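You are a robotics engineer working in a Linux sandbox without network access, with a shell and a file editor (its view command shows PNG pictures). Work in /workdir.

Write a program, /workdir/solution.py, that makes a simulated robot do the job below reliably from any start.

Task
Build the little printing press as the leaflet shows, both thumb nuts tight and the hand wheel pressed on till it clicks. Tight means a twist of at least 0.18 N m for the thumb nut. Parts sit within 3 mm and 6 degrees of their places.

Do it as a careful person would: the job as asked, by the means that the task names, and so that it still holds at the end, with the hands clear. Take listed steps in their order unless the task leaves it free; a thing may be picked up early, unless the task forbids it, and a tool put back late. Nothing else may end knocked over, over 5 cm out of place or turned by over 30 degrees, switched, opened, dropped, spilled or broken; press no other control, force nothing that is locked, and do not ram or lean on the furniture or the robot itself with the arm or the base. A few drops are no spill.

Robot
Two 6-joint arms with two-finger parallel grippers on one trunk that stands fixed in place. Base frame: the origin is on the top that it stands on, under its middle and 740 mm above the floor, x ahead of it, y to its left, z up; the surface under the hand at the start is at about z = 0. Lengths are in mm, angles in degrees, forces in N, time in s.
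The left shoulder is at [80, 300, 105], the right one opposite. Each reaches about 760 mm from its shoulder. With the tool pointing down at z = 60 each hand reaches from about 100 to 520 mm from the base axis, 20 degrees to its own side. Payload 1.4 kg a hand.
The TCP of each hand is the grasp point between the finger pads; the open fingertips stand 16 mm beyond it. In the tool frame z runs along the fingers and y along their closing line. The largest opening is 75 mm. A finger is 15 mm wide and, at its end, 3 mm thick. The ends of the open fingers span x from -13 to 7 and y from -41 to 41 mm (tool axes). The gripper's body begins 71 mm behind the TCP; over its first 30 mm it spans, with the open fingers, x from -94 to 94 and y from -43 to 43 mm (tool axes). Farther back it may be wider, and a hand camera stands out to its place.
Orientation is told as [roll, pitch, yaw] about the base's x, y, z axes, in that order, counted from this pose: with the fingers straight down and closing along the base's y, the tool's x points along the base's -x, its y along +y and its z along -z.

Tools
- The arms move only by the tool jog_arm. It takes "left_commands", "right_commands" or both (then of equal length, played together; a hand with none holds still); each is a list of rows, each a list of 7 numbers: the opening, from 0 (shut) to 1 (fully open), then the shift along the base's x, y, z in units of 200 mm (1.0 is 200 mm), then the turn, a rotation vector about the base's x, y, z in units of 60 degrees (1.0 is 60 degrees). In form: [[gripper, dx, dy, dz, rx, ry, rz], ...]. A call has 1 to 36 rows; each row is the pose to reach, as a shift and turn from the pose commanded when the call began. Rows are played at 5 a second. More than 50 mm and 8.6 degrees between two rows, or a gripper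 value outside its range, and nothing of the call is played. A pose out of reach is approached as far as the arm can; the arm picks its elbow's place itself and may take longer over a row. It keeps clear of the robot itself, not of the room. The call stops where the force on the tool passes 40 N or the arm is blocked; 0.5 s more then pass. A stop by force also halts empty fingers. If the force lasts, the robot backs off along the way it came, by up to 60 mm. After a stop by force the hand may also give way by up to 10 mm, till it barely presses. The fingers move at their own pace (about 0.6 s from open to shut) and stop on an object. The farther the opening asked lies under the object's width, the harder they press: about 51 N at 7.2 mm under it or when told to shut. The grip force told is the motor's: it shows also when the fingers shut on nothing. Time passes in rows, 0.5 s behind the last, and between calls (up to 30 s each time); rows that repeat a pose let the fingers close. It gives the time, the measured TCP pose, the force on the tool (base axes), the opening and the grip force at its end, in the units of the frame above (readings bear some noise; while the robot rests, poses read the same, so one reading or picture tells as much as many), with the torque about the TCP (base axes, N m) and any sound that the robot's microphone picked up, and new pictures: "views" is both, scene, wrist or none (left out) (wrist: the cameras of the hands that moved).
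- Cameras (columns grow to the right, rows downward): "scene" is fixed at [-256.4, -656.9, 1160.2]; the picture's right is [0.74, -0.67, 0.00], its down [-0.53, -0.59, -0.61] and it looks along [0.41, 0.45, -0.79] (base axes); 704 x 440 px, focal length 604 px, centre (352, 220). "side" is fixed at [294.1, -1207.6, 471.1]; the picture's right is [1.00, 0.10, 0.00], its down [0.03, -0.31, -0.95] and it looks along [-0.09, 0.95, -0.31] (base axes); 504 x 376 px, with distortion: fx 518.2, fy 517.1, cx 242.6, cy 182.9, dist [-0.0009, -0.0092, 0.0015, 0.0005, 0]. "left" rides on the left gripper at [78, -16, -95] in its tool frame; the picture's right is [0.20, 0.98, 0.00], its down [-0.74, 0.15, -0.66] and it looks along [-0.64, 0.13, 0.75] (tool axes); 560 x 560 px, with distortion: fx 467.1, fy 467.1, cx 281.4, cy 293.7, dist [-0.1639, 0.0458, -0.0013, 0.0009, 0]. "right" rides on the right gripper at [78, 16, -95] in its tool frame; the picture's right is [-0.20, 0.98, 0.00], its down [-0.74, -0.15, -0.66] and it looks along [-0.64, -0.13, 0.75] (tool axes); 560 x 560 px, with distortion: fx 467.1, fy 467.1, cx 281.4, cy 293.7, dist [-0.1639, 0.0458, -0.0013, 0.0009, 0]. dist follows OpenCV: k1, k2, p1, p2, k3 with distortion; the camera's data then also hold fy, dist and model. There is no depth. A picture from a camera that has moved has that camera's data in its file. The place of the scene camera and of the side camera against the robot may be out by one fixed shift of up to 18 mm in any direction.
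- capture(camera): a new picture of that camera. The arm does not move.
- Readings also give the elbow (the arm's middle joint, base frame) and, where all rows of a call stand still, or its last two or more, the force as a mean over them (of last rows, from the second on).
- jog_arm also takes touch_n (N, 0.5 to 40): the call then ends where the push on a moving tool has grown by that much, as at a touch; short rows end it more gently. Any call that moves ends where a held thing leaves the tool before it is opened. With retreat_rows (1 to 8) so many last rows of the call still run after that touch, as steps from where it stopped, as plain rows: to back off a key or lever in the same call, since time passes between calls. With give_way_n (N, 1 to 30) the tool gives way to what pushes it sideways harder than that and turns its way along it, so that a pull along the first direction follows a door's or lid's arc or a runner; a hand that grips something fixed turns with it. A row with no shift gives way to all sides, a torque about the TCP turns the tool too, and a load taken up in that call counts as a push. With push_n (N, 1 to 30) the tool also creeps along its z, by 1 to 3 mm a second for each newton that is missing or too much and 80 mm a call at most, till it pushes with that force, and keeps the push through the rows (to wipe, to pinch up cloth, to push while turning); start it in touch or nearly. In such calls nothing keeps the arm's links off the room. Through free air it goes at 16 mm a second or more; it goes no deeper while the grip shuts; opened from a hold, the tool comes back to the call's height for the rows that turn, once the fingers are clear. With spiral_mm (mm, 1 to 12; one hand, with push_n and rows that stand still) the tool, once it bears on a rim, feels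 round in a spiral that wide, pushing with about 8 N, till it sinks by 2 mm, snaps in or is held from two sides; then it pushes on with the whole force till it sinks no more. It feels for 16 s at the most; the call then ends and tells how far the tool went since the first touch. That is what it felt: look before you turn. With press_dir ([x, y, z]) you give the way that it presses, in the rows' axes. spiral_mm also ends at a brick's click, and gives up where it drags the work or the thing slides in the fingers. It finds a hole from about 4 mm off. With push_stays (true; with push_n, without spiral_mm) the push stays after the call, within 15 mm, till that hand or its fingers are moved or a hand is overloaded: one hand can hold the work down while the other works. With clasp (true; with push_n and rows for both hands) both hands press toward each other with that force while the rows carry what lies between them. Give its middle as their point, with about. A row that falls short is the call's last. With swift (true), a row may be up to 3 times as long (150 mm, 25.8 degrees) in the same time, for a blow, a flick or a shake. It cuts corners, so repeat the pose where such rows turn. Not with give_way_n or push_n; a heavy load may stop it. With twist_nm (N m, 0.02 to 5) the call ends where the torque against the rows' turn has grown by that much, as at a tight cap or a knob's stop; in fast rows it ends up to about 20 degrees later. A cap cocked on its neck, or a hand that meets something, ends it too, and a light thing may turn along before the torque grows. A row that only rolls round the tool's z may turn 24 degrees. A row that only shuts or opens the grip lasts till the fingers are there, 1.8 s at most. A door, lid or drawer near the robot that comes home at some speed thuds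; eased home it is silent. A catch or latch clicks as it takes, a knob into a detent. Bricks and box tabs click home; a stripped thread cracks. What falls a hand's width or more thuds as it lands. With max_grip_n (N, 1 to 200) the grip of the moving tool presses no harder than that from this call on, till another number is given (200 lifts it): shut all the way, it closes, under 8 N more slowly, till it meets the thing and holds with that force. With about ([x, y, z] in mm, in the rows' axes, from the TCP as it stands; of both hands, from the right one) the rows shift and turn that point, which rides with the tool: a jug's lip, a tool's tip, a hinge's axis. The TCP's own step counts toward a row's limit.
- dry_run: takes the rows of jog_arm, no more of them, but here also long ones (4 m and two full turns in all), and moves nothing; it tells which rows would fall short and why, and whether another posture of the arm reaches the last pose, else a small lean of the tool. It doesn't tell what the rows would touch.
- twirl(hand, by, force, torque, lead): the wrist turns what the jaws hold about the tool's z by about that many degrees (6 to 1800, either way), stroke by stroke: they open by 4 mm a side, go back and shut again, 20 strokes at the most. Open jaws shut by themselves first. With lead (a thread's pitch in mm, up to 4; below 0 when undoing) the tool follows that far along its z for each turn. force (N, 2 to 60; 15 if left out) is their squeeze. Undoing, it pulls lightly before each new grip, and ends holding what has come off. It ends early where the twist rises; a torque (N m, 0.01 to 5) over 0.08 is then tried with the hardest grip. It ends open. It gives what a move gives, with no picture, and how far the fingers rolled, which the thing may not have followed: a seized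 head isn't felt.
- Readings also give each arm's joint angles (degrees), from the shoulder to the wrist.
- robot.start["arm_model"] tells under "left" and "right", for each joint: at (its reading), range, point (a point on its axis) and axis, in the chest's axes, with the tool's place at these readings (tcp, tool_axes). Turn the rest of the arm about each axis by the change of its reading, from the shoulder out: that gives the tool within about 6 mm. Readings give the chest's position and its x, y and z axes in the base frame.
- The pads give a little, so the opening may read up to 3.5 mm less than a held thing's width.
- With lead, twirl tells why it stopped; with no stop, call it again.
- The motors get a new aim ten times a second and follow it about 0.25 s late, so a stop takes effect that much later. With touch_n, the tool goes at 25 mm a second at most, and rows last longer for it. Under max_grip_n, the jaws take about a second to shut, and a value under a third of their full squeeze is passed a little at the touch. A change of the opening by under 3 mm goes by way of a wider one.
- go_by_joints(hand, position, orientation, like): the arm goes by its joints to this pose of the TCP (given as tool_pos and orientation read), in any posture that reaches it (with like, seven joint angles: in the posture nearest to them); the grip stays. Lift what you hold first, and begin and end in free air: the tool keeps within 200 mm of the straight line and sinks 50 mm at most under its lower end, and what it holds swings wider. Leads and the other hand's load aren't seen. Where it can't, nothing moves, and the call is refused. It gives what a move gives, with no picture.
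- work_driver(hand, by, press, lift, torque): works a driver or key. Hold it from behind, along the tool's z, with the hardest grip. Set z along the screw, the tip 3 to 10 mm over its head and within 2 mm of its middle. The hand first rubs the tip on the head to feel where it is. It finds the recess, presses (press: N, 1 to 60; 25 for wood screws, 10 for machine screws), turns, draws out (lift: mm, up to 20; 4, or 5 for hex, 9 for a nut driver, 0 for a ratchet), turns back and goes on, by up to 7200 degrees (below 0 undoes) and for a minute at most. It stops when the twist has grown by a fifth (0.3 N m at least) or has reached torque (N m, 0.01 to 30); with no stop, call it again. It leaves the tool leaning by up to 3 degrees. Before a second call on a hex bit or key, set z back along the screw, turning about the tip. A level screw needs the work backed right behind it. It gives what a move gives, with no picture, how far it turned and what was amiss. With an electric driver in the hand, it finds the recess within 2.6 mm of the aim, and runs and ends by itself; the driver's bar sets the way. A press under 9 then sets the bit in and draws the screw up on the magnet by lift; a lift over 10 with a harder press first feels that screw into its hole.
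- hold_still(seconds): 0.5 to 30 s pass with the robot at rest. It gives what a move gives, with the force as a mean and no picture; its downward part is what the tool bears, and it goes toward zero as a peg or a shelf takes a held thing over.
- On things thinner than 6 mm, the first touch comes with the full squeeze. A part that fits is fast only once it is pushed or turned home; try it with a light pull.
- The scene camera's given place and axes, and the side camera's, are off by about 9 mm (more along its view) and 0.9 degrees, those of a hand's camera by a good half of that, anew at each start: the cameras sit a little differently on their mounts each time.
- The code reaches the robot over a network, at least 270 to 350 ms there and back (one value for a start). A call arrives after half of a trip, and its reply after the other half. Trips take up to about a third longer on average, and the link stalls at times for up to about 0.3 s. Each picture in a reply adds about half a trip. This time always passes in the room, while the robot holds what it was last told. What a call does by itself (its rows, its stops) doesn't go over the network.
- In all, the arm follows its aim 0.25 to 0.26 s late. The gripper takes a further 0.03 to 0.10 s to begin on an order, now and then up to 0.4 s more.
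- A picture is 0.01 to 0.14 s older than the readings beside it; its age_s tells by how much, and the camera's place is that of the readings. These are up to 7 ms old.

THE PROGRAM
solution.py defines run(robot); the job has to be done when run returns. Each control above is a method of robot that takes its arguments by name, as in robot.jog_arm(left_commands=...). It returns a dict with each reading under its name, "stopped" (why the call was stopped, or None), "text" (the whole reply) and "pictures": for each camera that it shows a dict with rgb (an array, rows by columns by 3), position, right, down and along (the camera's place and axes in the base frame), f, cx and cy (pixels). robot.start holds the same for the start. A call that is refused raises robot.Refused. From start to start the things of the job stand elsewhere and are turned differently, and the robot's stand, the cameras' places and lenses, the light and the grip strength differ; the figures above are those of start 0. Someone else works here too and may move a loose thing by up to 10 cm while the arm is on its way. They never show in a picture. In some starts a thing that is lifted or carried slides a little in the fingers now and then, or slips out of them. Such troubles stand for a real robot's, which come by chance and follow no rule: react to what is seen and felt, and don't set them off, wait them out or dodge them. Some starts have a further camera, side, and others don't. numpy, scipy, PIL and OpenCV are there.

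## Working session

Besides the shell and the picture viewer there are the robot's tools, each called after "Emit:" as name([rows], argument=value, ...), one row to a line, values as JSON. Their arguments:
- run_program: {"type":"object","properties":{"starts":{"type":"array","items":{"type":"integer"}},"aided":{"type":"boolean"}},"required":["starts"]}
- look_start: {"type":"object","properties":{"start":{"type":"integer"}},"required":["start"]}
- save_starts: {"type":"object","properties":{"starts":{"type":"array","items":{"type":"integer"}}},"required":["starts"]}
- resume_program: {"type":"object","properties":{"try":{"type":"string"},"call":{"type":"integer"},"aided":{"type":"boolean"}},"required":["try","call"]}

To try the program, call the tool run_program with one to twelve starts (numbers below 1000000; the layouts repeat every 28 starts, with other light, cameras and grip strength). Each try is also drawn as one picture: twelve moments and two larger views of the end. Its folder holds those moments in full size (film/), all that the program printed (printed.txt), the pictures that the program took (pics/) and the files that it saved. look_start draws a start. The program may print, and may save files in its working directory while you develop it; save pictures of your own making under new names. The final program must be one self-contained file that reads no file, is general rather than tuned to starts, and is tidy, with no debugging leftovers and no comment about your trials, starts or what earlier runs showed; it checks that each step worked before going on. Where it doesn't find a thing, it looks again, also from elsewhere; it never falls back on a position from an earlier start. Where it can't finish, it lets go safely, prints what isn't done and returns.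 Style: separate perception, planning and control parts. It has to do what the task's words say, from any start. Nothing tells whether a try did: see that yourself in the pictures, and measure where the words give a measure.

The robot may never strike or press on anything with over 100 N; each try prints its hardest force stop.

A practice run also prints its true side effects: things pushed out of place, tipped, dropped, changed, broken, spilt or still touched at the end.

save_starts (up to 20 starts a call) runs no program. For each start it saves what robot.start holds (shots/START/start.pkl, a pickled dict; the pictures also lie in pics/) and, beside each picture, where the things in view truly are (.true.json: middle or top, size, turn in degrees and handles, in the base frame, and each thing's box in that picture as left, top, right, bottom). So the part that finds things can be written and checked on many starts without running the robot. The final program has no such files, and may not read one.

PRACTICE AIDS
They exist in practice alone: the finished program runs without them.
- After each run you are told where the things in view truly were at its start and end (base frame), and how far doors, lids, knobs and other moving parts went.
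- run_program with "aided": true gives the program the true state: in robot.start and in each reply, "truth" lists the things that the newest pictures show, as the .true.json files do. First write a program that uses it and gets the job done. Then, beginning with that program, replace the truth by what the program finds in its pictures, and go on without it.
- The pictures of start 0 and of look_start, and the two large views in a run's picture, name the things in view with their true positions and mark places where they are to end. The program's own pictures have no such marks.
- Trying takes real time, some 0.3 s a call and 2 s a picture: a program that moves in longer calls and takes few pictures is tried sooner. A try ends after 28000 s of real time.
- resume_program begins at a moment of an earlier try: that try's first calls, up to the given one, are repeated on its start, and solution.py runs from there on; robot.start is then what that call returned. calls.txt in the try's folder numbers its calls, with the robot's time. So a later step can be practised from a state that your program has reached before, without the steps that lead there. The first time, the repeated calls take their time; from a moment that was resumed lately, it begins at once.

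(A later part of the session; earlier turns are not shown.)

```bash
cd /workdir; cat src/p00_geometry.py src/p10_kinematics.py src/p15_shapes.py
```

```text
"""Builds the little printing press with a two-armed robot.

The file has three parts. PERCEPTION places each hand camera against the grid of
the work board and fits solid models of the parts to the pictures. PLANNING
chooses grasps, viewpoints and paths. CONTROL moves the arms and carries out the
leaflet's steps, checking each one. Lengths are in mm; poses are 4 x 4 matrices.
"""
import itertools
from collections import Counter
from contextlib import suppress
from dataclasses import dataclass, field, replace
from functools import cached_property, lru_cache

import cv2
import numpy as np
from scipy import ndimage
from scipy.spatial import ConvexHull, cKDTree
from scipy.spatial.transform import Rotation

# =============================================================================
# Geometry
# =============================================================================

X, Y, Z = np.eye(3)


def unit(v):
    v = np.asarray(v, float)
    return v / np.maximum(np.linalg.norm(v, axis=-1, keepdims=True), 1e-12)


def exp_so3(v):
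    return cv2.Rodrigues(np.asarray(v, float))[0]


def log_so3(r):
    return Rotation.from_matrix(r).as_rotvec()


def nearest_rotation(m):
    u, _, vt = np.linalg.svd(m)
    return u @ vt


def pose(position=(0, 0, 0), rotation=None):
    t = np.eye(4)
    t[:3, 3] = position
    if rotation is not None:
        t[:3, :3] = rotation
    return t


def shift(x=0.0, y=0.0, z=0.0):
    return pose((x, y, z))


def turn(axis, degrees):
    return pose(rotation=exp_so3(unit(axis) * np.radians(degrees)))


def twist(v):
    """The pose made of a shift v[:3] and a rotation vector v[3:] (radians)."""
    return pose(v[:3], exp_so3(v[3:]))


def inverse(t):
    return pose(-t[:3, :3].T @ t[:3, 3], t[:3, :3].T)


def apply(t, points):
    return np.asarray(points, float) @ t[:3, :3].T + t[:3, 3]


def difference(a, b):
    """Shift and rotation vector (radians) that lead from pose a to pose b."""
    return np.r_[b[:3, 3] - a[:3, 3], log_so3(b[:3, :3] @ a[:3, :3].T)]


def displaced(t, d):
    """Pose t shifted by d[:3] and turned about its own origin by d[3:]."""
    return pose(t[:3, 3] + d[:3], exp_so3(d[3:]) @ t[:3, :3])


def gap(a, b):
    """Distance (mm) and angle (degrees) between two poses."""
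    d = difference(a, b)
    return float(np.linalg.norm(d[:3])), float(np.degrees(np.linalg.norm(d[3:])))


def between(a, b, u):
    return displaced(a, difference(a, b) * u)


def angle_between(a, b):
    return float(np.degrees(np.arccos(np.clip(unit(a) @ unit(b), -1, 1))))


def swing(a, b):
    """The smallest rotation that takes direction a to direction b."""
    a, b = unit(a), unit(b)
    axis = np.cross(a, b)
    if np.linalg.norm(axis) < 1e-9:
        return np.eye(3) if a @ b > 0 else exp_so3(np.pi * unit(np.cross(a, X if abs(a[0]) < 0.9 else Y)))
    return exp_so3(unit(axis) * np.arccos(np.clip(a @ b, -1, 1)))


def heading(t):
    return float(np.degrees(np.arctan2(t[1, 0], t[0, 0])))


def wrap(angle, period=360.0):
    return (angle + period / 2) % period - period / 2
# =============================================================================
# Kinematics
# =============================================================================

SIDES = {"left": 1, "right": -1}
LINKS = np.array([[0, 0, 0], [20, 0, 0], [0, 0, 264], [-60, 0, 245], [0, 0, 74], [0, 0, 0]], float)
JOINT_AXES = np.array([Z, Y, Y, Y, X, Z])
SPINS = np.cross(np.eye(3), JOINT_AXES[:, None])
JOINT_LIMITS = np.radians([[-140, -88, 2, -88, -88, -118], [140, 118, 175, 88, 88, 118]])
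TCP_OFFSET = np.array([44.0, 0.0, 166.3])
LINK_MASSES = [(1, 1.5, (0, 0, 130)), (2, 1.0, (-54, 0, 122)), (3, 0.5, (0, 0, 55)), (4, 0.4, (0, 0, 35)),
               (5, 0.8, (10, 0, 75))]
TOOL_DOWN = np.diag([-1.0, 1.0, -1.0])
MAX_OPENING = 75.0
STIFFNESS = np.array([80, 80, 80, 10, 10, 10.0])     # of the joints, in N m per radian


def arm_base(hand):
    return np.array([59.9, 300.0 * SIDES[hand], 105.0])


def link_poses(hand, q):
    steps = np.tile(np.eye(4), (6, 1, 1))
    steps[:, :3, :3] += np.sin(q)[:, None, None] * SPINS + (1 - np.cos(q))[:, None, None] * (SPINS @ SPINS)
    steps[:, :3, 3] = LINKS
    steps[0, :3, 3] = arm_base(hand)
    return list(itertools.accumulate(steps, np.matmul))


def forward(hand, q):
    return link_poses(hand, q)[-1] @ pose(TCP_OFFSET)


def backward(hand, tool):
    """Joint angles (elbow up) for one tool pose or many; NaN where the arm is too short."""
    r = tool[..., :3, :3]
    wrist = tool[..., :3, 3] - r @ TCP_OFFSET - arm_base(hand)
    swivel = np.arctan2(wrist[..., 1], wrist[..., 0])
    c, s = np.cos(swivel)[..., None], np.sin(swivel)[..., None]
    ahead, aside = c * r[..., 0, :] + s * r[..., 1, :], c * r[..., 1, :] - s * r[..., 0, :]
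    pitch = (np.arctan2(ahead[..., 2], r[..., 2, 2]) + 0.5) % (2 * np.pi) - 0.5
    out = np.hypot(wrist[..., 0], wrist[..., 1]) - LINKS[1, 0] - LINKS[4, 2] * np.sin(pitch)
    up = wrist[..., 2] - LINKS[4, 2] * np.cos(pitch)
    upper, lower = LINKS[2, 2], np.linalg.norm(LINKS[3])
    cosine = (out ** 2 + up ** 2 - upper ** 2 - lower ** 2) / (2 * upper * lower)
    bend = np.arccos(np.where(np.abs(cosine) < 1, cosine, np.nan))
    shoulder = np.arctan2(out, up) - np.arctan2(lower * np.sin(bend), upper + lower * np.cos(bend))
    elbow = bend + np.arctan2(-LINKS[3, 0], LINKS[3, 2])
    return np.stack([swivel, shoulder, elbow, pitch - shoulder - elbow,
                     -np.arcsin(np.clip(aside[..., 2], -1, 1)), np.arctan2(aside[..., 0], aside[..., 1])], -1)


def joint_margin(q):
    """Degrees left to the nearest joint limit; a nearly straight elbow counts as one."""
    margin = np.degrees(np.minimum(q - JOINT_LIMITS[0], JOINT_LIMITS[1] - q))
    margin[..., 2] = np.minimum(margin[..., 2], (np.degrees(q[..., 2]) - 22) / 2)
    return np.nan_to_num(margin.min(-1), nan=-99.0)


def gravity_torques(links):
    torques = np.zeros(6)
    for link, mass, centre in LINK_MASSES:
        point = apply(links[link], centre)
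        for j in range(1, link + 1):
            lever, axis = (point - links[j][:3, 3]) / 1000, links[j][:3, :3] @ JOINT_AXES[j]
            torques[j] += 9.81 * mass * (lever[0] * axis[1] - lever[1] * axis[0])
    return torques


def thrust(links, point, force):
    """How far the joints have to be commanded past their places to push with a force (N) at a point."""
    levers = [np.cross(link[:3, :3] @ axis, point - link[:3, 3]) / 1000 for link, axis in zip(links, JOINT_AXES)]
    return np.array(levers) @ force / STIFFNESS


def read_pose(reply, hand):
    turned = Rotation.from_euler("xyz", reply[hand + "_orientation"], degrees=True).as_matrix()
    return pose(reply[hand + "_tool_pos"], turned @ TOOL_DOWN)


def camera_mount(start, hand):
    """The nominal pose of a hand's camera in its tool frame."""
    return inverse(read_pose(start, hand)) @ Picture(start["pictures"][hand]).pose
# =============================================================================
# Solid models
# =============================================================================

class Solid:
    """A convex piece with its face planes and its edges, each with the normals of its two faces."""

    def __init__(self, corners, bevel=0.0, paint=None):
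        self.corners, self.bevel, self.paint = np.asarray(corners, float), bevel, paint
        hull = ConvexHull(self.corners)
        _, first, face = np.unique(hull.equations.round(4) + 0.0, axis=0, return_index=True, return_inverse=True)
        self.planes, face = hull.equations[first], face.ravel()
        self.triangles = self.corners[hull.simplices]
        self.edges = [(*self.corners[np.delete(simplex, k)], self.planes[face[i], :3], self.planes[face[j], :3])
                      for i, simplex in enumerate(hull.simplices) for k, j in enumerate(hull.neighbors[i])
                      if face[i] < face[j]]

    def moved(self, t):
        return Solid(apply(t, self.corners), self.bevel, self.paint)


def box(x, y, z, bevel=0.0, paint=None):
    """A box from its ranges; a single number stands for the range from its negative to itself."""
    return Solid(list(itertools.product(*[r if np.ndim(r) else (-r, r) for r in (x, y, z)])), bevel, paint)


def prism(axis, section, span, bevel=0.0, paint=None):
    """A convex section, given in the two other axes, drawn out along axis 0, 1 or 2."""
    return Solid([np.insert(np.array(p, float), axis, s) for p in section for s in span], bevel, paint)


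def circle(radius, centre=(0, 0), sides=32, phase=0.0):
    angles = np.radians(phase) + np.arange(sides) * 2 * np.pi / sides
    return np.c_[np.cos(angles), np.sin(angles)] * radius + centre


def cylinder(axis, radius, span, centre=(0, 0), bevel=0.0, paint=None):
    return prism(axis, circle(radius, centre, 32 if radius > 8 else 16), span, bevel, paint)


def rim(axis, radius, level, facing, centre=(0, 0)):
    """The edges of a round hole in a face that looks along (facing = 1) or against an axis."""
    ring = [np.insert(p, axis, level) for p in circle(radius, centre, 16)]
    normal = np.eye(3)[axis] * facing
    return [(a, b, normal, normal) for a, b in zip(ring, ring[1:] + ring[:1])]


class Shape:
    """A union of convex solids, with points along its edges for fitting and on its skin for clearance."""

    def __init__(self, solids, rims=(), step=1.5, grain=5.0):
        self.solids, self.grain = solids, grain
        self.planes = np.vstack([s.planes for s in solids])
        self.first_plane = np.cumsum([0] + [len(s.planes) for s in solids[:-1]])
        self.corners = np.vstack([s.corners for s in solids])
        self.low, self.high = self.corners.min(0), self.corners.max(0)
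        self.middle = (self.low + self.high) / 2
        self.radius = float(np.linalg.norm(self.corners - self.middle, axis=1).max())
        rows = []
        for k, edges, bevel in [(k, s.edges, s.bevel) for k, s in enumerate(solids)] + [(-1, rims, 0.0)]:
            for a, b, n1, n2 in edges:
                count = max(1, round(np.linalg.norm(b - a) / step))
                points = a + np.outer((np.arange(count) + 0.5) / count, b - a)
                rows.append(np.c_[points, np.tile(np.r_[unit(b - a), n1, n2, bevel, k], (count, 1))])
        rows = np.vstack(rows)
        owner = rows[:, 13].astype(int)
        others = np.where(owner[:, None] == np.arange(len(solids)), np.inf, self.distances(rows[:, :3]))
        rows = rows[(others.min(1) > 0.05) | (owner < 0)]
        self.points, self.tangent, self.n1, self.n2 = np.split(rows[:, :12], 4, axis=1)
        self.bevel, self.owner = rows[:, 12], rows[:, 13].astype(int)
        self.crease = ((self.n1 * self.n2).sum(1) < 0.85) | (self.owner < 0)

    @cached_property
    def skin(self):
        """The corners, and points about one grain apart on all faces."""
        points = [self.corners]
        for a, b, c in np.vstack([s.triangles for s in self.solids]):
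            n = int(max(np.linalg.norm([b - a, c - a, c - b], axis=1)) / self.grain * 1.5) + 1
            i, j = np.triu_indices(n + 1)
            points.append(a + np.outer(i / n, b - a) + np.outer(1 - j / n, c - a))
        points = np.vstack(points)
        points = points[self.distances(points).min(1) > -0.5]
        outward = -np.linalg.norm((points - self.middle) / (self.high - self.low), axis=1)
        points = points[np.argsort(outward, kind="stable")]
        return points[np.sort(np.unique(np.floor(points / self.grain), axis=0, return_index=True)[1])]

    def distances(self, points):
        """For each point and solid: how far outside it lies at least (below 0 inside)."""
        return np.maximum.reduceat(points @ self.planes[:, :3].T + self.planes[:, 3], self.first_plane, axis=1)

    def near_sight(self, eye, points, margin):
        """Whether the lines of sight from the eye to the points pass within a margin of its bounding sphere."""
        rays, offset = points - eye, self.middle - eye
        share = np.clip(rays @ offset / ((rays * rays).sum(-1) + 1e-9), 0, 1)
        return ((share[..., None] * rays - offset) ** 2).sum(-1) < (self.radius + margin) ** 2

    def hides(self, eye, points, swell):
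        """Whether the lines of sight from the eye to the points meet the shape, swollen by so much."""
        hidden = self.near_sight(eye, points, swell)
        if hidden.any():
            toward = self.planes[:, :3] @ (points[hidden] - eye).T
            facing = toward < 0
            at = (swell - self.planes[:, 3] - self.planes[:, :3] @ eye)[:, None] / (toward + 1e-12 * ~facing)
            enter = np.maximum.reduceat(at * facing, self.first_plane)
            leave = np.minimum.reduceat(np.where(facing, 1.0, at), self.first_plane)
            hidden[hidden] = (enter < np.minimum(leave, 1)).any(0)
        return hidden


def block(x, y, z):
    """A box that is only there to be kept clear of."""
    return Shape([box(x, y, z)], step=5000)
```

```bash
cd /workdir; cat src/p16_parts.py
```

```text
# =============================================================================
# The parts of the press, and the robot's own body
# =============================================================================
# The frame's x runs along the rollers, toward the hand wheel; its name plate faces -y.

POST_X, STUD_Y, POST_TOP, STUD_TOP = 46.0, 21.0, 118.0, 134.0
BOTH = (-1, 1)
SAME = (np.eye(4),)
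HALF_TURN = (np.eye(4), turn(Z, 180))


@dataclass
class Grip:
    """A place for the pads: its middle, the closing line, and how far the fingertips pass it.

    A skew grip holds a part by two of its edges: good enough to move it, not to build it in.
    """
    point: tuple
    across: np.ndarray
    width: float
    leads: tuple
    cost: float = 0.0
    skew: bool = False


@dataclass(eq=False)
class Kind:
    """A kind of part. Its seats are poses in the frame, reached along the direction opposite to way_out."""
    name: str
    shape: Shape
    colour: str
    grips: list
    seats: list = ()
    entry: float = 0.0              # distance from the seat at which it first has to be in line
    close_fit: float = None         # distance from the seat at which the close fit begins
    sink: float = 3.0               # how far it sinks into the close fit before it surely is in
    drop: float = 4.0               # distance from the seat at which it may be let go
    chocks: float = 0.0             # the height of what keeps it from rolling where it is first found
    alike: tuple = HALF_TURN        # turns that leave it as it is
    round_about: np.ndarray = None
    ups: tuple = (Z,)               # its axes that can point up when it rests, the usual one first
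    way_out: np.ndarray = field(default_factory=Z.copy)
    marks: float = 0.0              # how far to either side of its middle it stands out most
    lookalikes: tuple = ()          # moves that leave it nearly as it is

    @property
    def middle(self):
        return self.shape.middle

    @property
    def radius(self):
        return self.shape.radius

    @property
    def small(self):
        return self.radius < 40

    @property
    def skim(self):
        """How near the fingertips may come to the ground; for a thin part they touch it."""
        return 0.8 if (self.shape.high - self.shape.low).min() > 5 else -0.6

    @cached_property
    def symmetries(self):
        rolls = SAME if self.round_about is None else [turn(self.round_about, a) for a in range(0, 360, 15)]
        return np.array([roll @ t for roll in rolls for t in self.alike])

    def standing(self, up):
        """Its pose when it rests at the origin with this axis up."""
        t = pose(rotation=swing(up, Z))
        middle, lowest = apply(t, self.middle), apply(t, self.shape.corners)[:, 2].min()
        return shift(-middle[0], -middle[1], -lowest) @ t

    def nearest(self, t, reference):
        """Pose t, turned in a way that leaves the part as it is, as near as can be to the reference."""
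        options = [t @ s for s in self.alike]
        if self.round_about is not None:
            axes = [o[:3, :3] @ self.round_about for o in options]
            options = [pose(o[:3, 3], swing(reference[:3, :3] @ self.round_about, axis) @ reference[:3, :3])
                       for o, axis in zip(options, axes)]
        return min(options, key=lambda o: gap(o, reference)[1])


def frame_shape():
    solids = [box(69.7, 64.8, (0, 11.8), 2.0, "teal"), box(31, (-65.3, -64), (1, 11), 0, "yellow")]
    for a in BOTH:
        x = (a * POST_X - 5.9, a * POST_X + 5.9)
        solids += [box(x, 31.8, (11, 23.8), 0.3, "teal"), box(31.7, (a * 47.4, a * 56.6), (49.6, 57), 1.0)]
        for b in BOTH:
            solids += [box(x, (b * 8.5, b * 31.8), (12, POST_TOP), 1.6, "teal"),
                       cylinder(2, 2.85, (117, 133.7 if a != b else 123.7), (a * POST_X, b * STUD_Y), 0.7),
                       cylinder(2, 3.9, (11, 50), (a * 25, b * 52))]
    return Shape(solids, step=3.0)


def bearing_solids(height, paint):
    """An H section with a notch for the shaft in its top."""
    floor, solids = height - 11, []
    for x, y in (((-9.4, -6.5), 13.9), ((6.5, 9.4), 13.9), ((-6.5, 6.5), 7.9)):
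        solids.append(box(x, y, (0, floor), 0.2, paint))
        ear = np.array([(5.4, floor), (y, floor), (y, height), (7.45, height), (5.4, height - 5)])
        solids += [prism(0, ear * (s, 1), x, 0.2, paint) for s in BOTH]
    return solids


def brass_shape():
    lips = [prism(2, np.array([(6.5, 7.9), (-6.5, 7.9), (6.5, 13)]) * s, (22.7, 22.9), 0, "yellow") for s in BOTH]
    return Shape(bearing_solids(22.9, "yellow") + lips, step=1.0)


def white_shape():
    return Shape([s.moved(shift(z=39.9) @ turn(X, 180)) for s in bearing_solids(39.9, "white")], step=1.2)


def roller_shape(shaft_end, paint):
    return Shape([cylinder(0, 16, (-35.6, 35.6), bevel=2.0, paint=paint),
                  cylinder(0, 5, (-57.6, shaft_end), bevel=0.8)], step=2.0)


def bed_shape():
    handles = [box(21.8, (s * 83.2, s * 94.9), (5.7, 21.7), 1.5, "black") for s in BOTH]
    return Shape([box(38.9, 94.9, (0, 5.7), 0.8)] + handles, step=2.5)


def bridge_shape():
    bars = [box((s * 36.6, s * 55.4), 31.9, (0, 7.8), 0.3, "teal") for s in BOTH]
    holes = [edge for a in BOTH for b in BOTH for level, facing in ((0, -1), (7.8, 1))
             for edge in rim(2, 3.75, level, facing, (a * POST_X, b * STUD_Y))]
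    return Shape(bars + [box(36.6, 12.9, (0, 7.8), 0.3, "teal")], holes, step=2.0)


def nut_shape():
    return Shape([cylinder(2, 12.7, (5.6, 15.7), bevel=0.9, paint="yellow"), cylinder(2, 7.2, (0, 6), paint="yellow")],
                 rim(2, 3.35, 15.7, 1) + rim(2, 3.35, 0, -1), step=1.0)


def wheel_shape():
    return Shape([cylinder(0, 27.4, (8.2, 24.2), bevel=1.4, paint="red"),
                  cylinder(0, 10.8, (0, 9), bevel=0.3, paint="red")], rim(0, 5.3, 0, -1))


def skew_grips(height):
    """Grips over two opposite upright edges of a bearing."""
    lines = [apply(turn(Z, angle), X) for angle in (30, 60, -30, -60)]
    return [Grip((0, 0, height), line, round(np.abs(line) @ (18.8, 27.8, 0)), (7,), 4, skew=True) for line in lines]


FRAME = Kind("frame", frame_shape(), "teal", [], alike=SAME)
BRASS = Kind("brass bearing", brass_shape(), "yellow",
             [Grip((0, 0, 13), X, 19, (7, 9)), Grip((0, 0, 12), Y, 28, (7,), 1.5), Grip((0, 0, 12), Z, 23, (7,), 3),
              *skew_grips(13)],
             [shift(s * POST_X, 0, 24) for s in BOTH], entry=94, close_fit=94, drop=30, ups=(Z, X, Y, -Z))
STEEL = Kind("steel roller", roller_shape(57.6, "steel"), "steel",
             [Grip((x, 0, 0), Y, 32, (7, 9), abs(x) / 6) for x in (0, 5, -5)],
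             [shift(z=41)], entry=82, close_fit=21, drop=15, chocks=5, round_about=X, marks=38)
BED = Kind("bed", bed_shape(), "black", [Grip((0, 89, 15), Y, 12, (7,)), Grip((0, 89, 15), Y, 12, (5, 3.5), 3)],
           [shift(z=57)], entry=61, close_fit=61, marks=89)
PAD = Kind("felt pad", Shape([box(27.9, 64.9, (0, 3.7), 0.5, "red")], step=2.5), "red",
           [Grip((0, y, 2), X, 56, (4, 1.5), y / 30) for y in (0, 15, 25, 35, 45)], [shift(z=63)], entry=55, drop=6,
           alike=HALF_TURN + tuple(shift(z=3.7) @ turn(a, 180) for a in (X, Y)))
BLACK = Kind("black roller", roller_shape(77.6, "black"), "black",
             [Grip((x, 0, 0), Y, 32, (7, 9), abs(x) / 10) for x in (0, 8, -8, 16, -16)],
             [shift(z=83)], entry=40, chocks=5, alike=SAME, round_about=X,
             lookalikes=(turn(Z, 180), shift(20) @ turn(Z, 180), shift(20), shift(-20)))
WHITE = Kind("white bearing", white_shape(), "white",
             [Grip((0, 0, 31), X, 19, (4, 7)), Grip((0, 0, 22), X, 19, (6,), 1), Grip((0, 0, 30), Y, 28, (6, 9), 1.5),
              *skew_grips(30)],
             [shift(s * POST_X, 0, 77.5) for s in BOTH], entry=40.5, close_fit=40.5, drop=12, ups=(Z, X, Y, -Z))
BRIDGE = Kind("bridge", bridge_shape(), "teal",
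              [Grip((0, 0, 4), Y, 26, (7, 2.5, 0.5)), Grip((POST_X, 0, 4), Y, 64, (7, 2.5), 3)],
              [shift(z=POST_TOP)], entry=16, close_fit=16,
              alike=HALF_TURN + tuple(shift(z=7.8) @ turn(a, 180) for a in (X, Y)))
NUT = Kind("thumb nut", nut_shape(), "yellow", [Grip((0, 0, 11), Y, 25, (5,))],
           [shift(s * POST_X, -s * STUD_Y, 126) for s in BOTH], entry=8, close_fit=8, sink=1.1, alike=SAME,
           round_about=Z, ups=(Z, -Z, X))
WHEEL = Kind("hand wheel", wheel_shape(), "red", [Grip((16, 0, 0), Y, 54, (8, 5)), Grip((16, 0, 20), X, 16, (7,), 2.5)],
             [shift(62.5, 0, 83)], entry=17, close_fit=15, sink=8, chocks=8, alike=SAME, round_about=X, ups=(Z, -X),
             way_out=X, lookalikes=(shift(32.4) @ turn(Z, 180),))
STOCK = [FRAME, BRASS, BRASS, STEEL, BED, PAD, BLACK, WHITE, WHITE, BRIDGE, NUT, NUT, WHEEL]
SEARCH_ORDER = [(FRAME,), (BRIDGE,), (PAD,), (WHEEL,), (BRASS, NUT), (BED,), (BLACK,), (STEEL,), (WHITE,)]


def finger_solids(side, opening):
    """One finger in the tool frame, as three pieces from its tip to its root."""
    levels = [(15.9, (-7.6, 5.1), (0.3, 3.3)), (-12.5, (-28.8, 6.4), (0.3, 7.3)), (-50, (-63.1, 5.8), (3.0, 24.2)),
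              (-70, (-105, 6.5), (0.3, 27))]
    rings = [[(x, side * (y + opening / 2), z) for x in xs for y in ys] for z, xs, ys in levels]
    return [Solid(a + b, 0.4) for a, b in zip(rings, rings[1:])]


FINGERS = {side: Shape(finger_solids(side, 0.0)) for side in BOTH}
FINGERTIPS = {side: Shape(FINGERS[side].solids[:1], step=50, grain=3.5) for side in BOTH}
FINGER_ROOTS = {side: Shape(FINGERS[side].solids[1:], step=50, grain=6.0) for side in BOTH}
PALM = Shape([box((-96, 8), 43, (-100, -71))], step=50, grain=7.0)
HAND_BACK = Shape([cylinder(2, 32, (-200, -95), (-44, 0)), box((64, 106), 36, (-126, -82)),
                   box((-20, 80), 30, (-136, -108))], step=50, grain=11.0)
ARM_LINKS = {1: Shape([box(34, 40, (-30, 295))], step=50),
             2: Shape([box((-90, 30), 40, (-30, 50)), box((-90, -30), 32, (0, 280))], step=50),
             3: Shape([box((-80, 35), 36, (-35, 110))], step=50)}
ARM_BALLS = {2: [(-60, 0, z) for z in range(40, 250, 35)], 3: [(0, 0, 0), (0, 0, 74), (-45, 0, 74)]}
ARM_BALL_RADIUS = 40.0
ARM_FOOT = Shape([cylinder(2, 44, (-105, 30)), box(38, 102, (-105, -99))], step=50)
MAST = Shape([cylinder(2, 53, (0, 55)), cylinder(2, 45, (0, 115)),
              cylinder(2, 25, (0, 600)).moved(shift(z=100) @ turn(Y, -20))], step=50)
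TABLE = block(600, 600, (-20, 0))


def finger_pieces(tool, opening):
    return [(FINGERS[side], tool @ shift(y=side * opening / 2)) for side in BOTH]


def hand_pieces(tool, opening):
    pieces = [(PALM, tool), (HAND_BACK, tool)]
    return pieces + [(part[side], tool @ shift(y=side * opening / 2))
                     for part in (FINGERTIPS, FINGER_ROOTS) for side in BOTH]
```

```bash
cd /workdir; cat src/p20_camera.py src/p30_calibration.py src/p40_fitting.py
```

```text
# =============================================================================
# PERCEPTION: pictures and the grid of the work board
# =============================================================================

GRID_PITCH = 50.0
BOARD_TOP = 6.0


class Picture:
    """One picture, its lens and the camera's pose (right, down, along) in the world."""

    def __init__(self, data):
        self.rgb = np.ascontiguousarray(data["rgb"])
        self.height, self.width = self.rgb.shape[:2]
        self.focal = np.array([data["f"], data.get("fy", data["f"])], float)
        self.centre = np.array([data["cx"], data["cy"]], float) - 0.5
        self.dist = np.array(data.get("dist", np.zeros(5)), float)
        axes = np.array([data["right"], data["down"], data["along"]], float).T
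        self.pose = pose(data["position"], nearest_rotation(axes))
        self.blocked = np.zeros((self.height, self.width), bool)
        self.occluders = []
        self.grey = np.zeros(3)         # the log colour that the board has for this camera

    @property
    def smooth(self):
        return smoothed(self)

    @property
    def log(self):
        return np.log(self.smooth + 10)

    def pixels(self, points):
        """Pixels of points given in the camera's frame; far outside for those not in view."""
        z = np.maximum(points[..., 2], 1e-3)
        x, y = points[..., 0] / z, points[..., 1] / z
        k1, k2, p1, p2, k3 = self.dist
        r2 = np.minimum(x * x + y * y, 4.0)
        s = 1 + r2 * (k1 + r2 * (k2 + r2 * k3))
        u = x * s + 2 * p1 * x * y + p2 * (r2 + 2 * x * x)
        v = y * s + p1 * (r2 + 2 * y * y) + 2 * p2 * x * y
        return np.clip(np.stack([u, v], -1) * self.focal + self.centre, -5000, 5000)

    def project(self, points):
        return self.pixels(apply(inverse(self.pose), points))

    def rays(self, pixels):
        """Rays in the camera's frame, with z = 1."""
        k = np.array([[self.focal[0], 0, self.centre[0]], [0, self.focal[1], self.centre[1]], [0, 0, 1]])
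        flat = np.asarray(pixels, float).reshape(-1, 1, 2)
        xy = cv2.undistortPointsIter(flat, k, self.dist, None, None, (cv2.TERM_CRITERIA_COUNT, 12, 0))
        return np.c_[xy.reshape(-1, 2), np.ones(len(flat))]

    def on_level(self, pixels, z):
        """Where the rays through these pixels meet the level plane at height z."""
        d = self.rays(pixels) @ self.pose[:3, :3].T
        return self.pose[:3, 3] + d * ((z - self.pose[2, 3]) / np.minimum(d[:, 2], -1e-3))[:, None]

    def silhouette(self, shape, t, paint=None):
        """The pixels that a shape covers, or its solids of one paint."""
        mask = np.zeros((self.height, self.width), np.uint8)
        for solid in shape.solids:
            if paint in (None, solid.paint):
                ends = np.array([edge[:2] for edge in solid.edges])
                points = apply(inverse(self.pose) @ t, np.vstack([ends[:, 0], ends[:, 1], ends.mean(1)]))
                if points[:, 2].min() > 10:
                    cv2.fillConvexPoly(mask, cv2.convexHull(self.pixels(points).round().astype(np.int32)), 1)
        return mask

    def block(self, pieces, margin):
        """Marks what placed shapes cover, and so many pixels around it, as not to be looked at."""
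        covered = sum((self.silhouette(shape, t) for shape, t in pieces), self.blocked * np.uint8(0))
        self.blocked = self.blocked | (cv2.dilate(covered, np.ones((2 * margin + 1,) * 2, np.uint8)) > 0)

    def hides(self, points, margin=0.0, but=(None, None)):
        """Which points lie behind the picture's occluders; a placed shape is not counted against itself."""
        hidden, eye = np.zeros(len(points), bool), self.pose[:3, 3]
        if len(points):
            middle = (points.min(0) + points.max(0)) / 2
            spread = np.linalg.norm(points.max(0) - middle) + margin
            for shape, t, swell in self.occluders:
                own_eye, own_middle = (np.array([eye, middle]) - t[:3, 3]) @ t[:3, :3]
                if shape.near_sight(own_eye, own_middle, spread) and not (shape is but[0] and gap(t, but[1])[0] < 15):
                    hidden |= shape.hides(own_eye, (points - t[:3, 3]) @ t[:3, :3], swell + margin)
        return hidden

    def frames(self, pixels, margin):
        return ((pixels >= margin) & (pixels <= np.array([self.width, self.height]) - 1 - margin)).all(-1)

    def meets(self, shape, t):
        """Whether a placed shape may be in view."""
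        corners = apply(inverse(self.pose) @ t, shape.corners)
        return bool((corners[:, 2:] * 0.8 > np.c_[corners[:, :2], -corners[:, :2]]).any(0).all())

    def sees(self, pixels, margin=3):
        u, v = np.moveaxis(np.clip(pixels.round().astype(int), 0, [self.width - 1, self.height - 1]), -1, 0)
        return self.frames(pixels, margin) & ~self.blocked[v, u]


@lru_cache(maxsize=6)
def smoothed(picture):
    return cv2.GaussianBlur(picture.rgb.astype(np.float32), (0, 0), 0.7)


def ramp(values, none, full):
    return np.clip((values - none) / (full - none), 0, 1)


def sample(image, pixels):
    """Bilinear values of an image at an array of pixels."""
    flat = pixels.reshape(-1, 2).astype(np.float32)
    rows = len(flat) // 1000 + 1
    grid = np.zeros((rows * 1000, 2), np.float32)
    grid[:len(flat)] = flat
    out = cv2.remap(image, grid.reshape(rows, 1000, 2), None, cv2.INTER_LINEAR, borderMode=cv2.BORDER_REPLICATE)
    return out.reshape((rows * 1000,) + image.shape[2:])[:len(flat)].reshape(pixels.shape[:-1] + image.shape[2:])


def ground_points(low, high, step, z=BOARD_TOP):
    """A level grid of points; its first index runs along x."""
    x, y = np.meshgrid(*[np.arange(a, b + 1e-6, step) for a, b in zip(low, high)], indexing="ij")
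    return np.stack([x, y, np.full_like(x, z)], -1)


def grid_line_points(picture):
    """Middles of thin, slightly bright lines on an even ground: rays, and normals of their sight planes."""
    log = picture.log
    grey = cv2.GaussianBlur(log.mean(2), (0, 0), 0.9)
    gy, gx = np.gradient(grey)
    gxy, gxx = np.gradient(gx)
    gyy = np.gradient(gy, axis=0)
    a, b, c = (cv2.GaussianBlur(g, (0, 0), 0.8) for g in (gxx, gxy, gyy))
    strength = np.hypot((a - c) / 2, b) - (a + c) / 2
    floor = max(3.5 * np.median(np.abs(a - c)), 0.0012)
    across = 0.5 * np.arctan2(-2 * cv2.GaussianBlur(b, (0, 0), 2.0), cv2.GaussianBlur(c - a, (0, 0), 2.0))
    nx, ny = np.cos(across), np.sin(across)
    step = (gx * nx + gy * ny) / np.maximum(-(gxx * nx * nx + 2 * gxy * nx * ny + gyy * ny * ny), 1e-5)
    v, u = np.nonzero((strength > floor) & (np.abs(step) < 0.6) & ~picture.blocked)
    if len(u) < 50:
        return np.zeros((0, 3)), np.zeros((0, 3))
    normal = np.c_[nx[v, u], ny[v, u]]
    points = np.c_[u, v] + normal * step[v, u, None]
    middle, one, other = (sample(log, points + normal * d) for d in (0, 5, -5))
    rise = (middle - (one + other) / 2).mean(1)
    even = np.abs(one - other).max(1) < 0.03 + 0.5 * rise
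    plain = np.ptp(one, axis=1) < 0.5
    keep = even & plain & (rise > 0.015) & (rise < 0.45) & picture.sees(points, 6)
    mask = np.zeros(grey.shape, np.uint8)
    mask[v[keep], u[keep]] = 1
    _, labels, stats, _ = cv2.connectedComponentsWithStats(cv2.dilate(mask, np.ones((2, 2), np.uint8)))
    keep &= stats[labels[v, u], 2:4].max(1) >= 12
    if keep.sum() < 50:
        return np.zeros((0, 3)), np.zeros((0, 3))
    points, along = points[keep], normal[keep] @ [[0, 1], [-1, 0]]
    rays = picture.rays(points)
    return rays, unit(np.cross(rays, picture.rays(points + along)))


def locate_on_grid(lines, guess, rough):
    """The camera's pose over the grid (whose lines lie at whole pitches, at z = 0), or None.

    Returns the pose and the 6 x 6 information of its shift and turn.
    """
    rays, planes = lines
    if len(rays) < 150:
        return None
    t = guess.copy()
    for width in (0.16, 0.1, 0.06, 0.04, 0.03, 0.03) if rough else ():
        n = planes @ t[:3, :3].T
        axis = np.eye(3)[np.argmin(np.abs(n[:, :2]), 1)]
        miss = (n * axis).sum(1)
        w = np.exp(-(miss / width) ** 2) * ((rays @ t[2, :3]) < -0.35)
        j = np.cross(n, axis)
        t[:3, :3] = exp_so3(np.linalg.solve((j.T * w) @ j + 0.3 * np.eye(3), -(j.T * w) @ miss)) @ t[:3, :3]
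    n = planes @ t[:3, :3].T
    d = rays @ t[:3, :3].T
    keep = (np.abs(n[:, :2]).min(1) < 0.11) & (unit(d)[:, 2] < -0.33)
    if keep.sum() < 150:
        return None
    rays, d, across = rays[keep], d[keep], 1 - np.argmin(np.abs(n[keep, :2]), 1)
    index = np.arange(len(rays))
    if rough:
        heights = t[2, 3] + np.arange(-30, 30.1, 1.0)
        waves = np.exp(2j * np.pi / GRID_PITCH * heights[:, None] * (-d[index, across] / d[:, 2]))
        sums = np.stack([waves[:, across == k].sum(1) for k in (0, 1)], 1)
        best = np.argmax(np.abs(sums).sum(1) * (1 - 0.15 * ((heights - t[2, 3]) / 30) ** 2))
        t[2, 3] = heights[best]
        t[:2, 3] += wrap(-np.angle(sums[best]) * GRID_PITCH / (2 * np.pi) - t[:2, 3], GRID_PITCH)
    for width in (16, 10, 6, 4, 2.5, 1.5, 1.0, 0.8, 0.8):
        d = rays @ t[:3, :3].T
        depth = -t[2, 3] / np.minimum(d[:, 2], -1e-3)
        miss = wrap(t[across, 3] + depth * d[index, across], GRID_PITCH)
        slope = np.eye(3)[across] - np.outer(d[index, across] / d[:, 2], Z)
        per_pixel = depth * np.linalg.norm(slope @ t[:3, :2], axis=1) / 467
        j = np.c_[slope, np.cross(d * depth[:, None], slope)] / per_pixel[:, None]
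        miss = miss / per_pixel
        w = 1 / (1 + (miss / width) ** 2) ** 2
        info = (j.T * w) @ j
        t = displaced(t, np.linalg.solve(info + np.diag([0.05] * 3 + [2000] * 3), -(j.T * w) @ miss))
    good = np.abs(miss) < 0.8
    cell = np.round((t[across, 3] + depth * d[index, across]) / GRID_PITCH)
    counts = [(np.unique(cell[good & (across == k)], return_counts=True)[1] >= 25).sum() for k in (0, 1)]
    if min(counts) < 2 or sum(counts) < 5 or good.sum() < 200 or good.mean() < 0.3:
        return None
    return t, info * min(1.0, 300 / good.sum())
# =============================================================================
# PERCEPTION: what an arm's readings mean in the world
# =============================================================================
# The world frame lies along the board's grid, near the base frame, with z = 0 on the table.

RADIANS = np.r_[1, 1, 1, [np.pi / 180] * 3]
JOINT_PLAY = np.radians(0.15)


def carried(frame, target):
    """How shifts and turns (degrees) along the axes of a frame displace a target pose."""
    r = frame[:3, :3]
    lever = np.cross(r.T, target[:3, 3] - frame[:3, 3]).T
    return np.block([[r, lever], [np.zeros((3, 3)), r]]) * RADIANS


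@dataclass
class Sighting:
    """A camera pose measured on the grid, with the joint readings that belong to it."""
    q: np.ndarray
    play: np.ndarray
    pose: np.ndarray
    noise: np.ndarray


class Calibration:
    """The base pose, joint zeros, sag, play and camera mount of one arm."""

    BASE, ZERO, SAG, PLAY, MOUNT = (slice(k, k + 6) for k in range(0, 30, 6))
    MEAN = np.r_[0, 0, 0, 0, -0.8, 0, np.zeros(6), 0, 0.03, 0.04, 0.2, 0.4, 0, -0.14, [-0.03] * 5, np.zeros(6)]
    SPREAD = np.r_[40, 40, 2.5, 0.3, 0.5, 4, 0.01, 0.7, 0.7, 3.5, 2, 3, 0.001, 0.03, 0.03, 0.1, 0.2, 0.001,
                   0.05, [0.03] * 5, 3.5, 3.5, 9, 0.4, 0.4, 0.4]
    SCATTER = np.diag((np.r_[[0.35] * 3, [0.07] * 3] * RADIANS) ** 2)

    def __init__(self, hand, nominal_mount):
        self.hand, self.nominal_mount = hand, nominal_mount
        self.finger_sighting = None
        self.forget()

    def forget(self):
        self.values, self.covariance, self.sightings = self.MEAN.copy(), np.diag(self.SPREAD ** 2), []

    @property
    def base(self):
        foot = pose(arm_base(self.hand))
        return foot @ twist(self.values[self.BASE] * RADIANS) @ inverse(foot)

    @property
    def mount(self):
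        return self.nominal_mount @ twist(self.values[self.MOUNT] * RADIANS)

    def joint_errors(self, q, play):
        torques = gravity_torques(link_poses(self.hand, q))
        return np.radians(self.values[self.ZERO] + self.values[self.SAG] * torques + self.values[self.PLAY] * play)

    def links(self, q, play=0.0):
        """The true poses of the links at the joint readings q."""
        return self.base @ np.array(link_poses(self.hand, q + self.joint_errors(q, play)))

    def tool(self, q, play=0.0):
        return self.links(q, play)[-1] @ pose(TCP_OFFSET)

    def joints(self, tool):
        """The joint readings at which the tool has this true pose (or these, roughly)."""
        q = backward(self.hand, inverse(self.base) @ tool)
        if q.ndim > 1 or np.isnan(q).any():
            return q - np.radians(self.values[self.ZERO])
        return q - self.joint_errors(q - np.radians(self.values[self.ZERO]), 0.0)

    def camera(self, q, play):
        """The camera's pose and its slopes by the calibration's values."""
        links = self.links(q, play)
        camera = links[-1] @ pose(TCP_OFFSET) @ self.mount
        joints = np.stack([carried(link, camera)[:, 3:] @ axis for link, axis in zip(links, JOINT_AXES)], 1)
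        foot = carried(pose(apply(self.base, arm_base(self.hand))), camera)
        return camera, np.hstack([foot, joints, joints * gravity_torques(links), joints * play,
                                  carried(camera, camera)])

    def refit(self, rounds=1):
        for _ in range(rounds):
            normal, pull = np.diag(self.SPREAD ** -2.0), (self.MEAN - self.values) / self.SPREAD ** 2
            for s in self.sightings:
                camera, slopes = self.camera(s.q, s.play)
                miss, weight = difference(camera, s.pose), np.linalg.inv(s.noise + self.SCATTER)
                if len(self.sightings) > 6:
                    weight = weight / (1 + miss @ weight @ miss / 40)
                normal += slopes.T @ weight @ slopes
                pull += slopes.T @ weight @ miss
            if self.finger_sighting is not None:
                mount, weight = self.finger_sighting
                slopes = carried(self.mount, self.mount)
                normal[self.MOUNT, self.MOUNT] += slopes.T @ weight @ slopes
                pull[self.MOUNT] += slopes.T @ weight @ difference(self.mount, mount)
            self.covariance = np.linalg.inv(normal)
            self.values = self.values + self.covariance @ pull

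    def sight(self, picture, q, play):
        """Measures the camera's pose on the grid, up to whole squares; None if too little of it shows."""
        camera, slopes = self.camera(q, play)
        doubt = np.sqrt(np.diag(slopes @ self.covariance @ slopes.T))
        found = locate_on_grid(grid_line_points(picture), shift(z=-BOARD_TOP) @ camera, doubt[:3].max() > 3)
        if found is None:
            return None
        return Sighting(q, play, shift(z=BOARD_TOP) @ found[0], np.linalg.inv(found[1] + 1e-6 * np.eye(6)))

    def learn(self, sighting):
        """Takes the sighting in if, moved by whole squares, it agrees with what is known."""
        camera, slopes = self.camera(sighting.q, sighting.play)
        weight = np.linalg.inv(slopes @ self.covariance @ slopes.T + sighting.noise + self.SCATTER)
        nearest = np.round((camera - sighting.pose)[:2, 3] / GRID_PITCH)
        options = [shift(*(nearest + step) * GRID_PITCH) @ sighting.pose
                   for step in itertools.product((-1, 0, 1), repeat=2)]
        surprise = [difference(camera, t) @ weight @ difference(camera, t) for t in options]
        if min(surprise) > 60:
            return False
        sighting.pose = options[int(np.argmin(surprise))]
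        self.sightings = self.sightings[:16] + self.sightings[16:][-40:] + [sighting]
        self.refit(3 if len(self.sightings) < 6 else 1)
        return True

    def learn_afresh(self, sightings):
        """Starts from the one sighting that most of the others agree with."""
        def start_from(first):
            self.forget()
            return sum(self.learn(s) for s in sorted(sightings, key=lambda s: np.abs(s.q - first.q).sum()))

        counts = []
        for first in sightings:
            counts.append(start_from(first))
            if counts[-1] >= 0.8 * len(sightings):
                return
        if counts:
            start_from(sightings[int(np.argmax(counts))])

    def move_world(self, squares):
        for s in self.sightings:
            s.pose = shift(*squares * GRID_PITCH) @ s.pose
        self.values[:2] += squares * GRID_PITCH
        self.refit(2)

    def best_pose(self, q, play, sighting):
        """The camera's pose from the readings and the grid together."""
        camera = self.camera(q, play)[0]
        if not any(sighting is s for s in self.sightings):
            return camera
        gain = self.SCATTER @ np.linalg.inv(self.SCATTER + sighting.noise)
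        return displaced(camera, gain @ difference(camera, sighting.pose))


def tie_together(left, right, start):
    """Shifts the right arm's world by whole squares so that both arms agree on it."""
    read = [read_pose(start, c.hand) for c in (left, right)]
    true = [c.tool(backward(c.hand, t))[:3, 3] for c, t in zip((left, right), read)]
    yaw = (left.values[5] + right.values[5]) / 2
    expected = true[0] + apply(turn(Z, yaw), read[1][:3, 3] - read[0][:3, 3])
    right.move_world(np.round((expected - true[1])[:2] / GRID_PITCH))
# =============================================================================
# PERCEPTION: fitting solid models to the edges in pictures
# =============================================================================

@dataclass
class Outline:
    """The points of a model's edges that a picture should show."""
    points: np.ndarray
    pixels: np.ndarray
    normal: np.ndarray
    slopes: np.ndarray
    contour: np.ndarray


def outline(shape, t, picture, creases=True):
    """The visible edge points of a shape at pose t, and how its shift and turn move them across the edge."""
    eye = apply(inverse(t), picture.pose[:3, 3])
    view = unit(eye - shape.points)
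    f1, f2, along = ((view * v).sum(1) for v in (shape.n1, shape.n2, shape.tangent))
    facing = (f1 * f2 < 0) | (shape.crease & creases & (np.minimum(f1, f2) > 0))
    chosen = np.flatnonzero(facing & (np.abs(along) < 0.97))
    points, tangent, n1, n2 = shape.points[chosen], shape.tangent[chosen], shape.n1[chosen], shape.n2[chosen]
    view, contour = view[chosen], (f1 * f2 < 0)[chosen]
    across = unit(np.cross(tangent, view))
    across *= np.where((across * (n1 + n2)).sum(1) < 0, -1.0, 1.0)[:, None]
    rounded = np.where(contour[:, None], across, unit(n1 + n2)) - (n1 + n2) / (1 + (n1 * n2).sum(1))[:, None]
    world = apply(t, points + shape.bevel[chosen, None] * rounded)
    across, tangent = across @ t[:3, :3].T, tangent @ t[:3, :3].T
    pixels, ahead, aside = picture.project(np.stack([world, world + 0.1 * tangent, world + 0.1 * across]))
    normal = unit((ahead - pixels) @ [[0, 1], [-1, 0]])
    scale = ((aside - pixels) * normal).sum(1) * 10
    normal, scale = normal * np.sign(scale)[:, None], np.abs(scale)
    keep = np.flatnonzero(picture.frames(pixels, 4))
    keep = keep[~shape.hides(eye, points[keep], -0.15)]
    keep = keep[~picture.hides(world[keep], but=(shape, t))]
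    slopes = np.c_[across, np.cross(world - t[:3, 3], across)] * scale[:, None]
    return Outline(world[keep], pixels[keep], normal[keep], slopes[keep], contour[keep])


def edge_peaks(picture, line, reach):
    """The three clearest edges across each outline point: their offsets (pixels) and strengths (0 to 1)."""
    step = 0.5 if reach < 5 else 1.0
    offsets = np.arange(-reach - 1.5 * step, reach + 2 * step, step)
    across = line.pixels[:, None] + offsets[:, None] * line.normal[:, None]
    along = (line.normal @ [[0, 1], [-1, 0]])[:, None]
    profile = sum(sample(picture.smooth, across + d * along) for d in (-1.5, 0, 1.5)) / 3
    change = np.diff(profile, axis=1) / step
    grey = change.mean(2, keepdims=True)
    level = profile.mean((1, 2))[:, None] + 20
    strength = np.sqrt(grey[..., 0] ** 2 + 3 * ((change - grey) ** 2).sum(2)) / level
    before, here, after = strength[:, :-2], strength[:, 1:-1], strength[:, 2:]
    place = (offsets[1:-2] + step / 2) + step * (after - before) / np.maximum(2 * (2 * here - before - after), 1e-9)
    clear = np.where((here > before) & (here >= after), np.maximum(here - 0.008, 0), 0)
    best = np.argsort(-clear, axis=1)[:, :3]
    clear = np.take_along_axis(clear, best, 1)
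    worth = clear / (clear + 0.015) * np.sqrt(clear / (clear[:, :1] + 1e-9))
    return np.where(clear > 0, np.take_along_axis(place, best, 1), 0.0), worth


@dataclass
class Fit:
    """A fitted pose, the share of its outline that the pictures bear out, and its information."""
    pose: np.ndarray
    score: float = 0.0
    support: int = 0
    information: np.ndarray = None

    def doubt(self):
        """Standard deviations of the shift (mm) and the turn (degrees)."""
        return np.sqrt(np.diag(np.linalg.inv(self.information))) / RADIANS


def belief(spread, frame=np.eye(4)):
    """The information of standard deviations (mm, degrees) along and about the axes of a frame."""
    axes = np.kron(np.eye(2), frame[:3, :3])
    return axes @ np.diag((np.asarray(spread, float) * RADIANS) ** -2.0) @ axes.T


def fit_shape(shape, guess, pictures, prior, reaches=(10, 6, 3, 2), expected=None):
    """Fits a shape's pose to the pictures; the prior is about the expected pose, else about the guess."""
    expected = guess if expected is None else expected
    t, result = guess, Fit(guess, information=prior)
    for reach in reaches:
        lines = [(p, outline(shape, t, p)) for p in pictures]
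        lines = [(p, line) for p, line in lines if len(line.points) > 3]
        if not lines:
            return Fit(t, information=prior)
        offsets, worth = (np.vstack(a) for a in zip(*[edge_peaks(p, line, reach) for p, line in lines]))
        slopes = np.vstack([line.slopes for _, line in lines])
        trust = np.concatenate([np.where(line.contour, 1.0, 0.4) for _, line in lines])
        density = min(1.0, 150 * len(lines) / len(slopes))
        step, pull = np.zeros(6), prior @ difference(t, expected)
        for width in reach * np.array([0.8, 0.6, 0.45, 0.35, 0.3]):
            miss = offsets - (slopes @ step)[:, None]
            chance = worth * np.exp(-0.5 * (miss / width) ** 2)
            chance *= (trust / (chance.sum(1) + 0.25))[:, None] * density / (0.3 + width) ** 2
            information = (slopes.T * chance.sum(1)) @ slopes + prior
            step = np.linalg.solve(information, slopes.T @ (chance * offsets).sum(1) + pull)
        t = displaced(t, step)
        borne = (worth * np.exp(-0.5 * ((offsets - (slopes @ step)[:, None]) / 0.9) ** 2)).max(1)
        result = Fit(t, float(borne @ trust / trust.sum()), len(slopes), information)
    return result


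def fit_around(shape, expected, pictures, prior, enough=0.62):
    """Fits from the expected pose and, unless that is borne out well, from starts spread around it."""
    best = fit_shape(shape, expected, pictures, prior)
    if best.score < enough:
        units = RADIANS * np.repeat([1, 2.5], 3)
        values, axes = np.linalg.eigh(np.linalg.inv(prior) / np.outer(units, units))
        for k, times in itertools.product((-1, -2, -3), (1.3, -1.3)):
            step = times * np.sqrt(values[k]) * axes[:, k] * units
            fit = fit_shape(shape, displaced(expected, step), pictures, prior, (14, 8, 4, 2), expected)
            best = fit if fit.score > best.score + 0.02 else best
    return best
```

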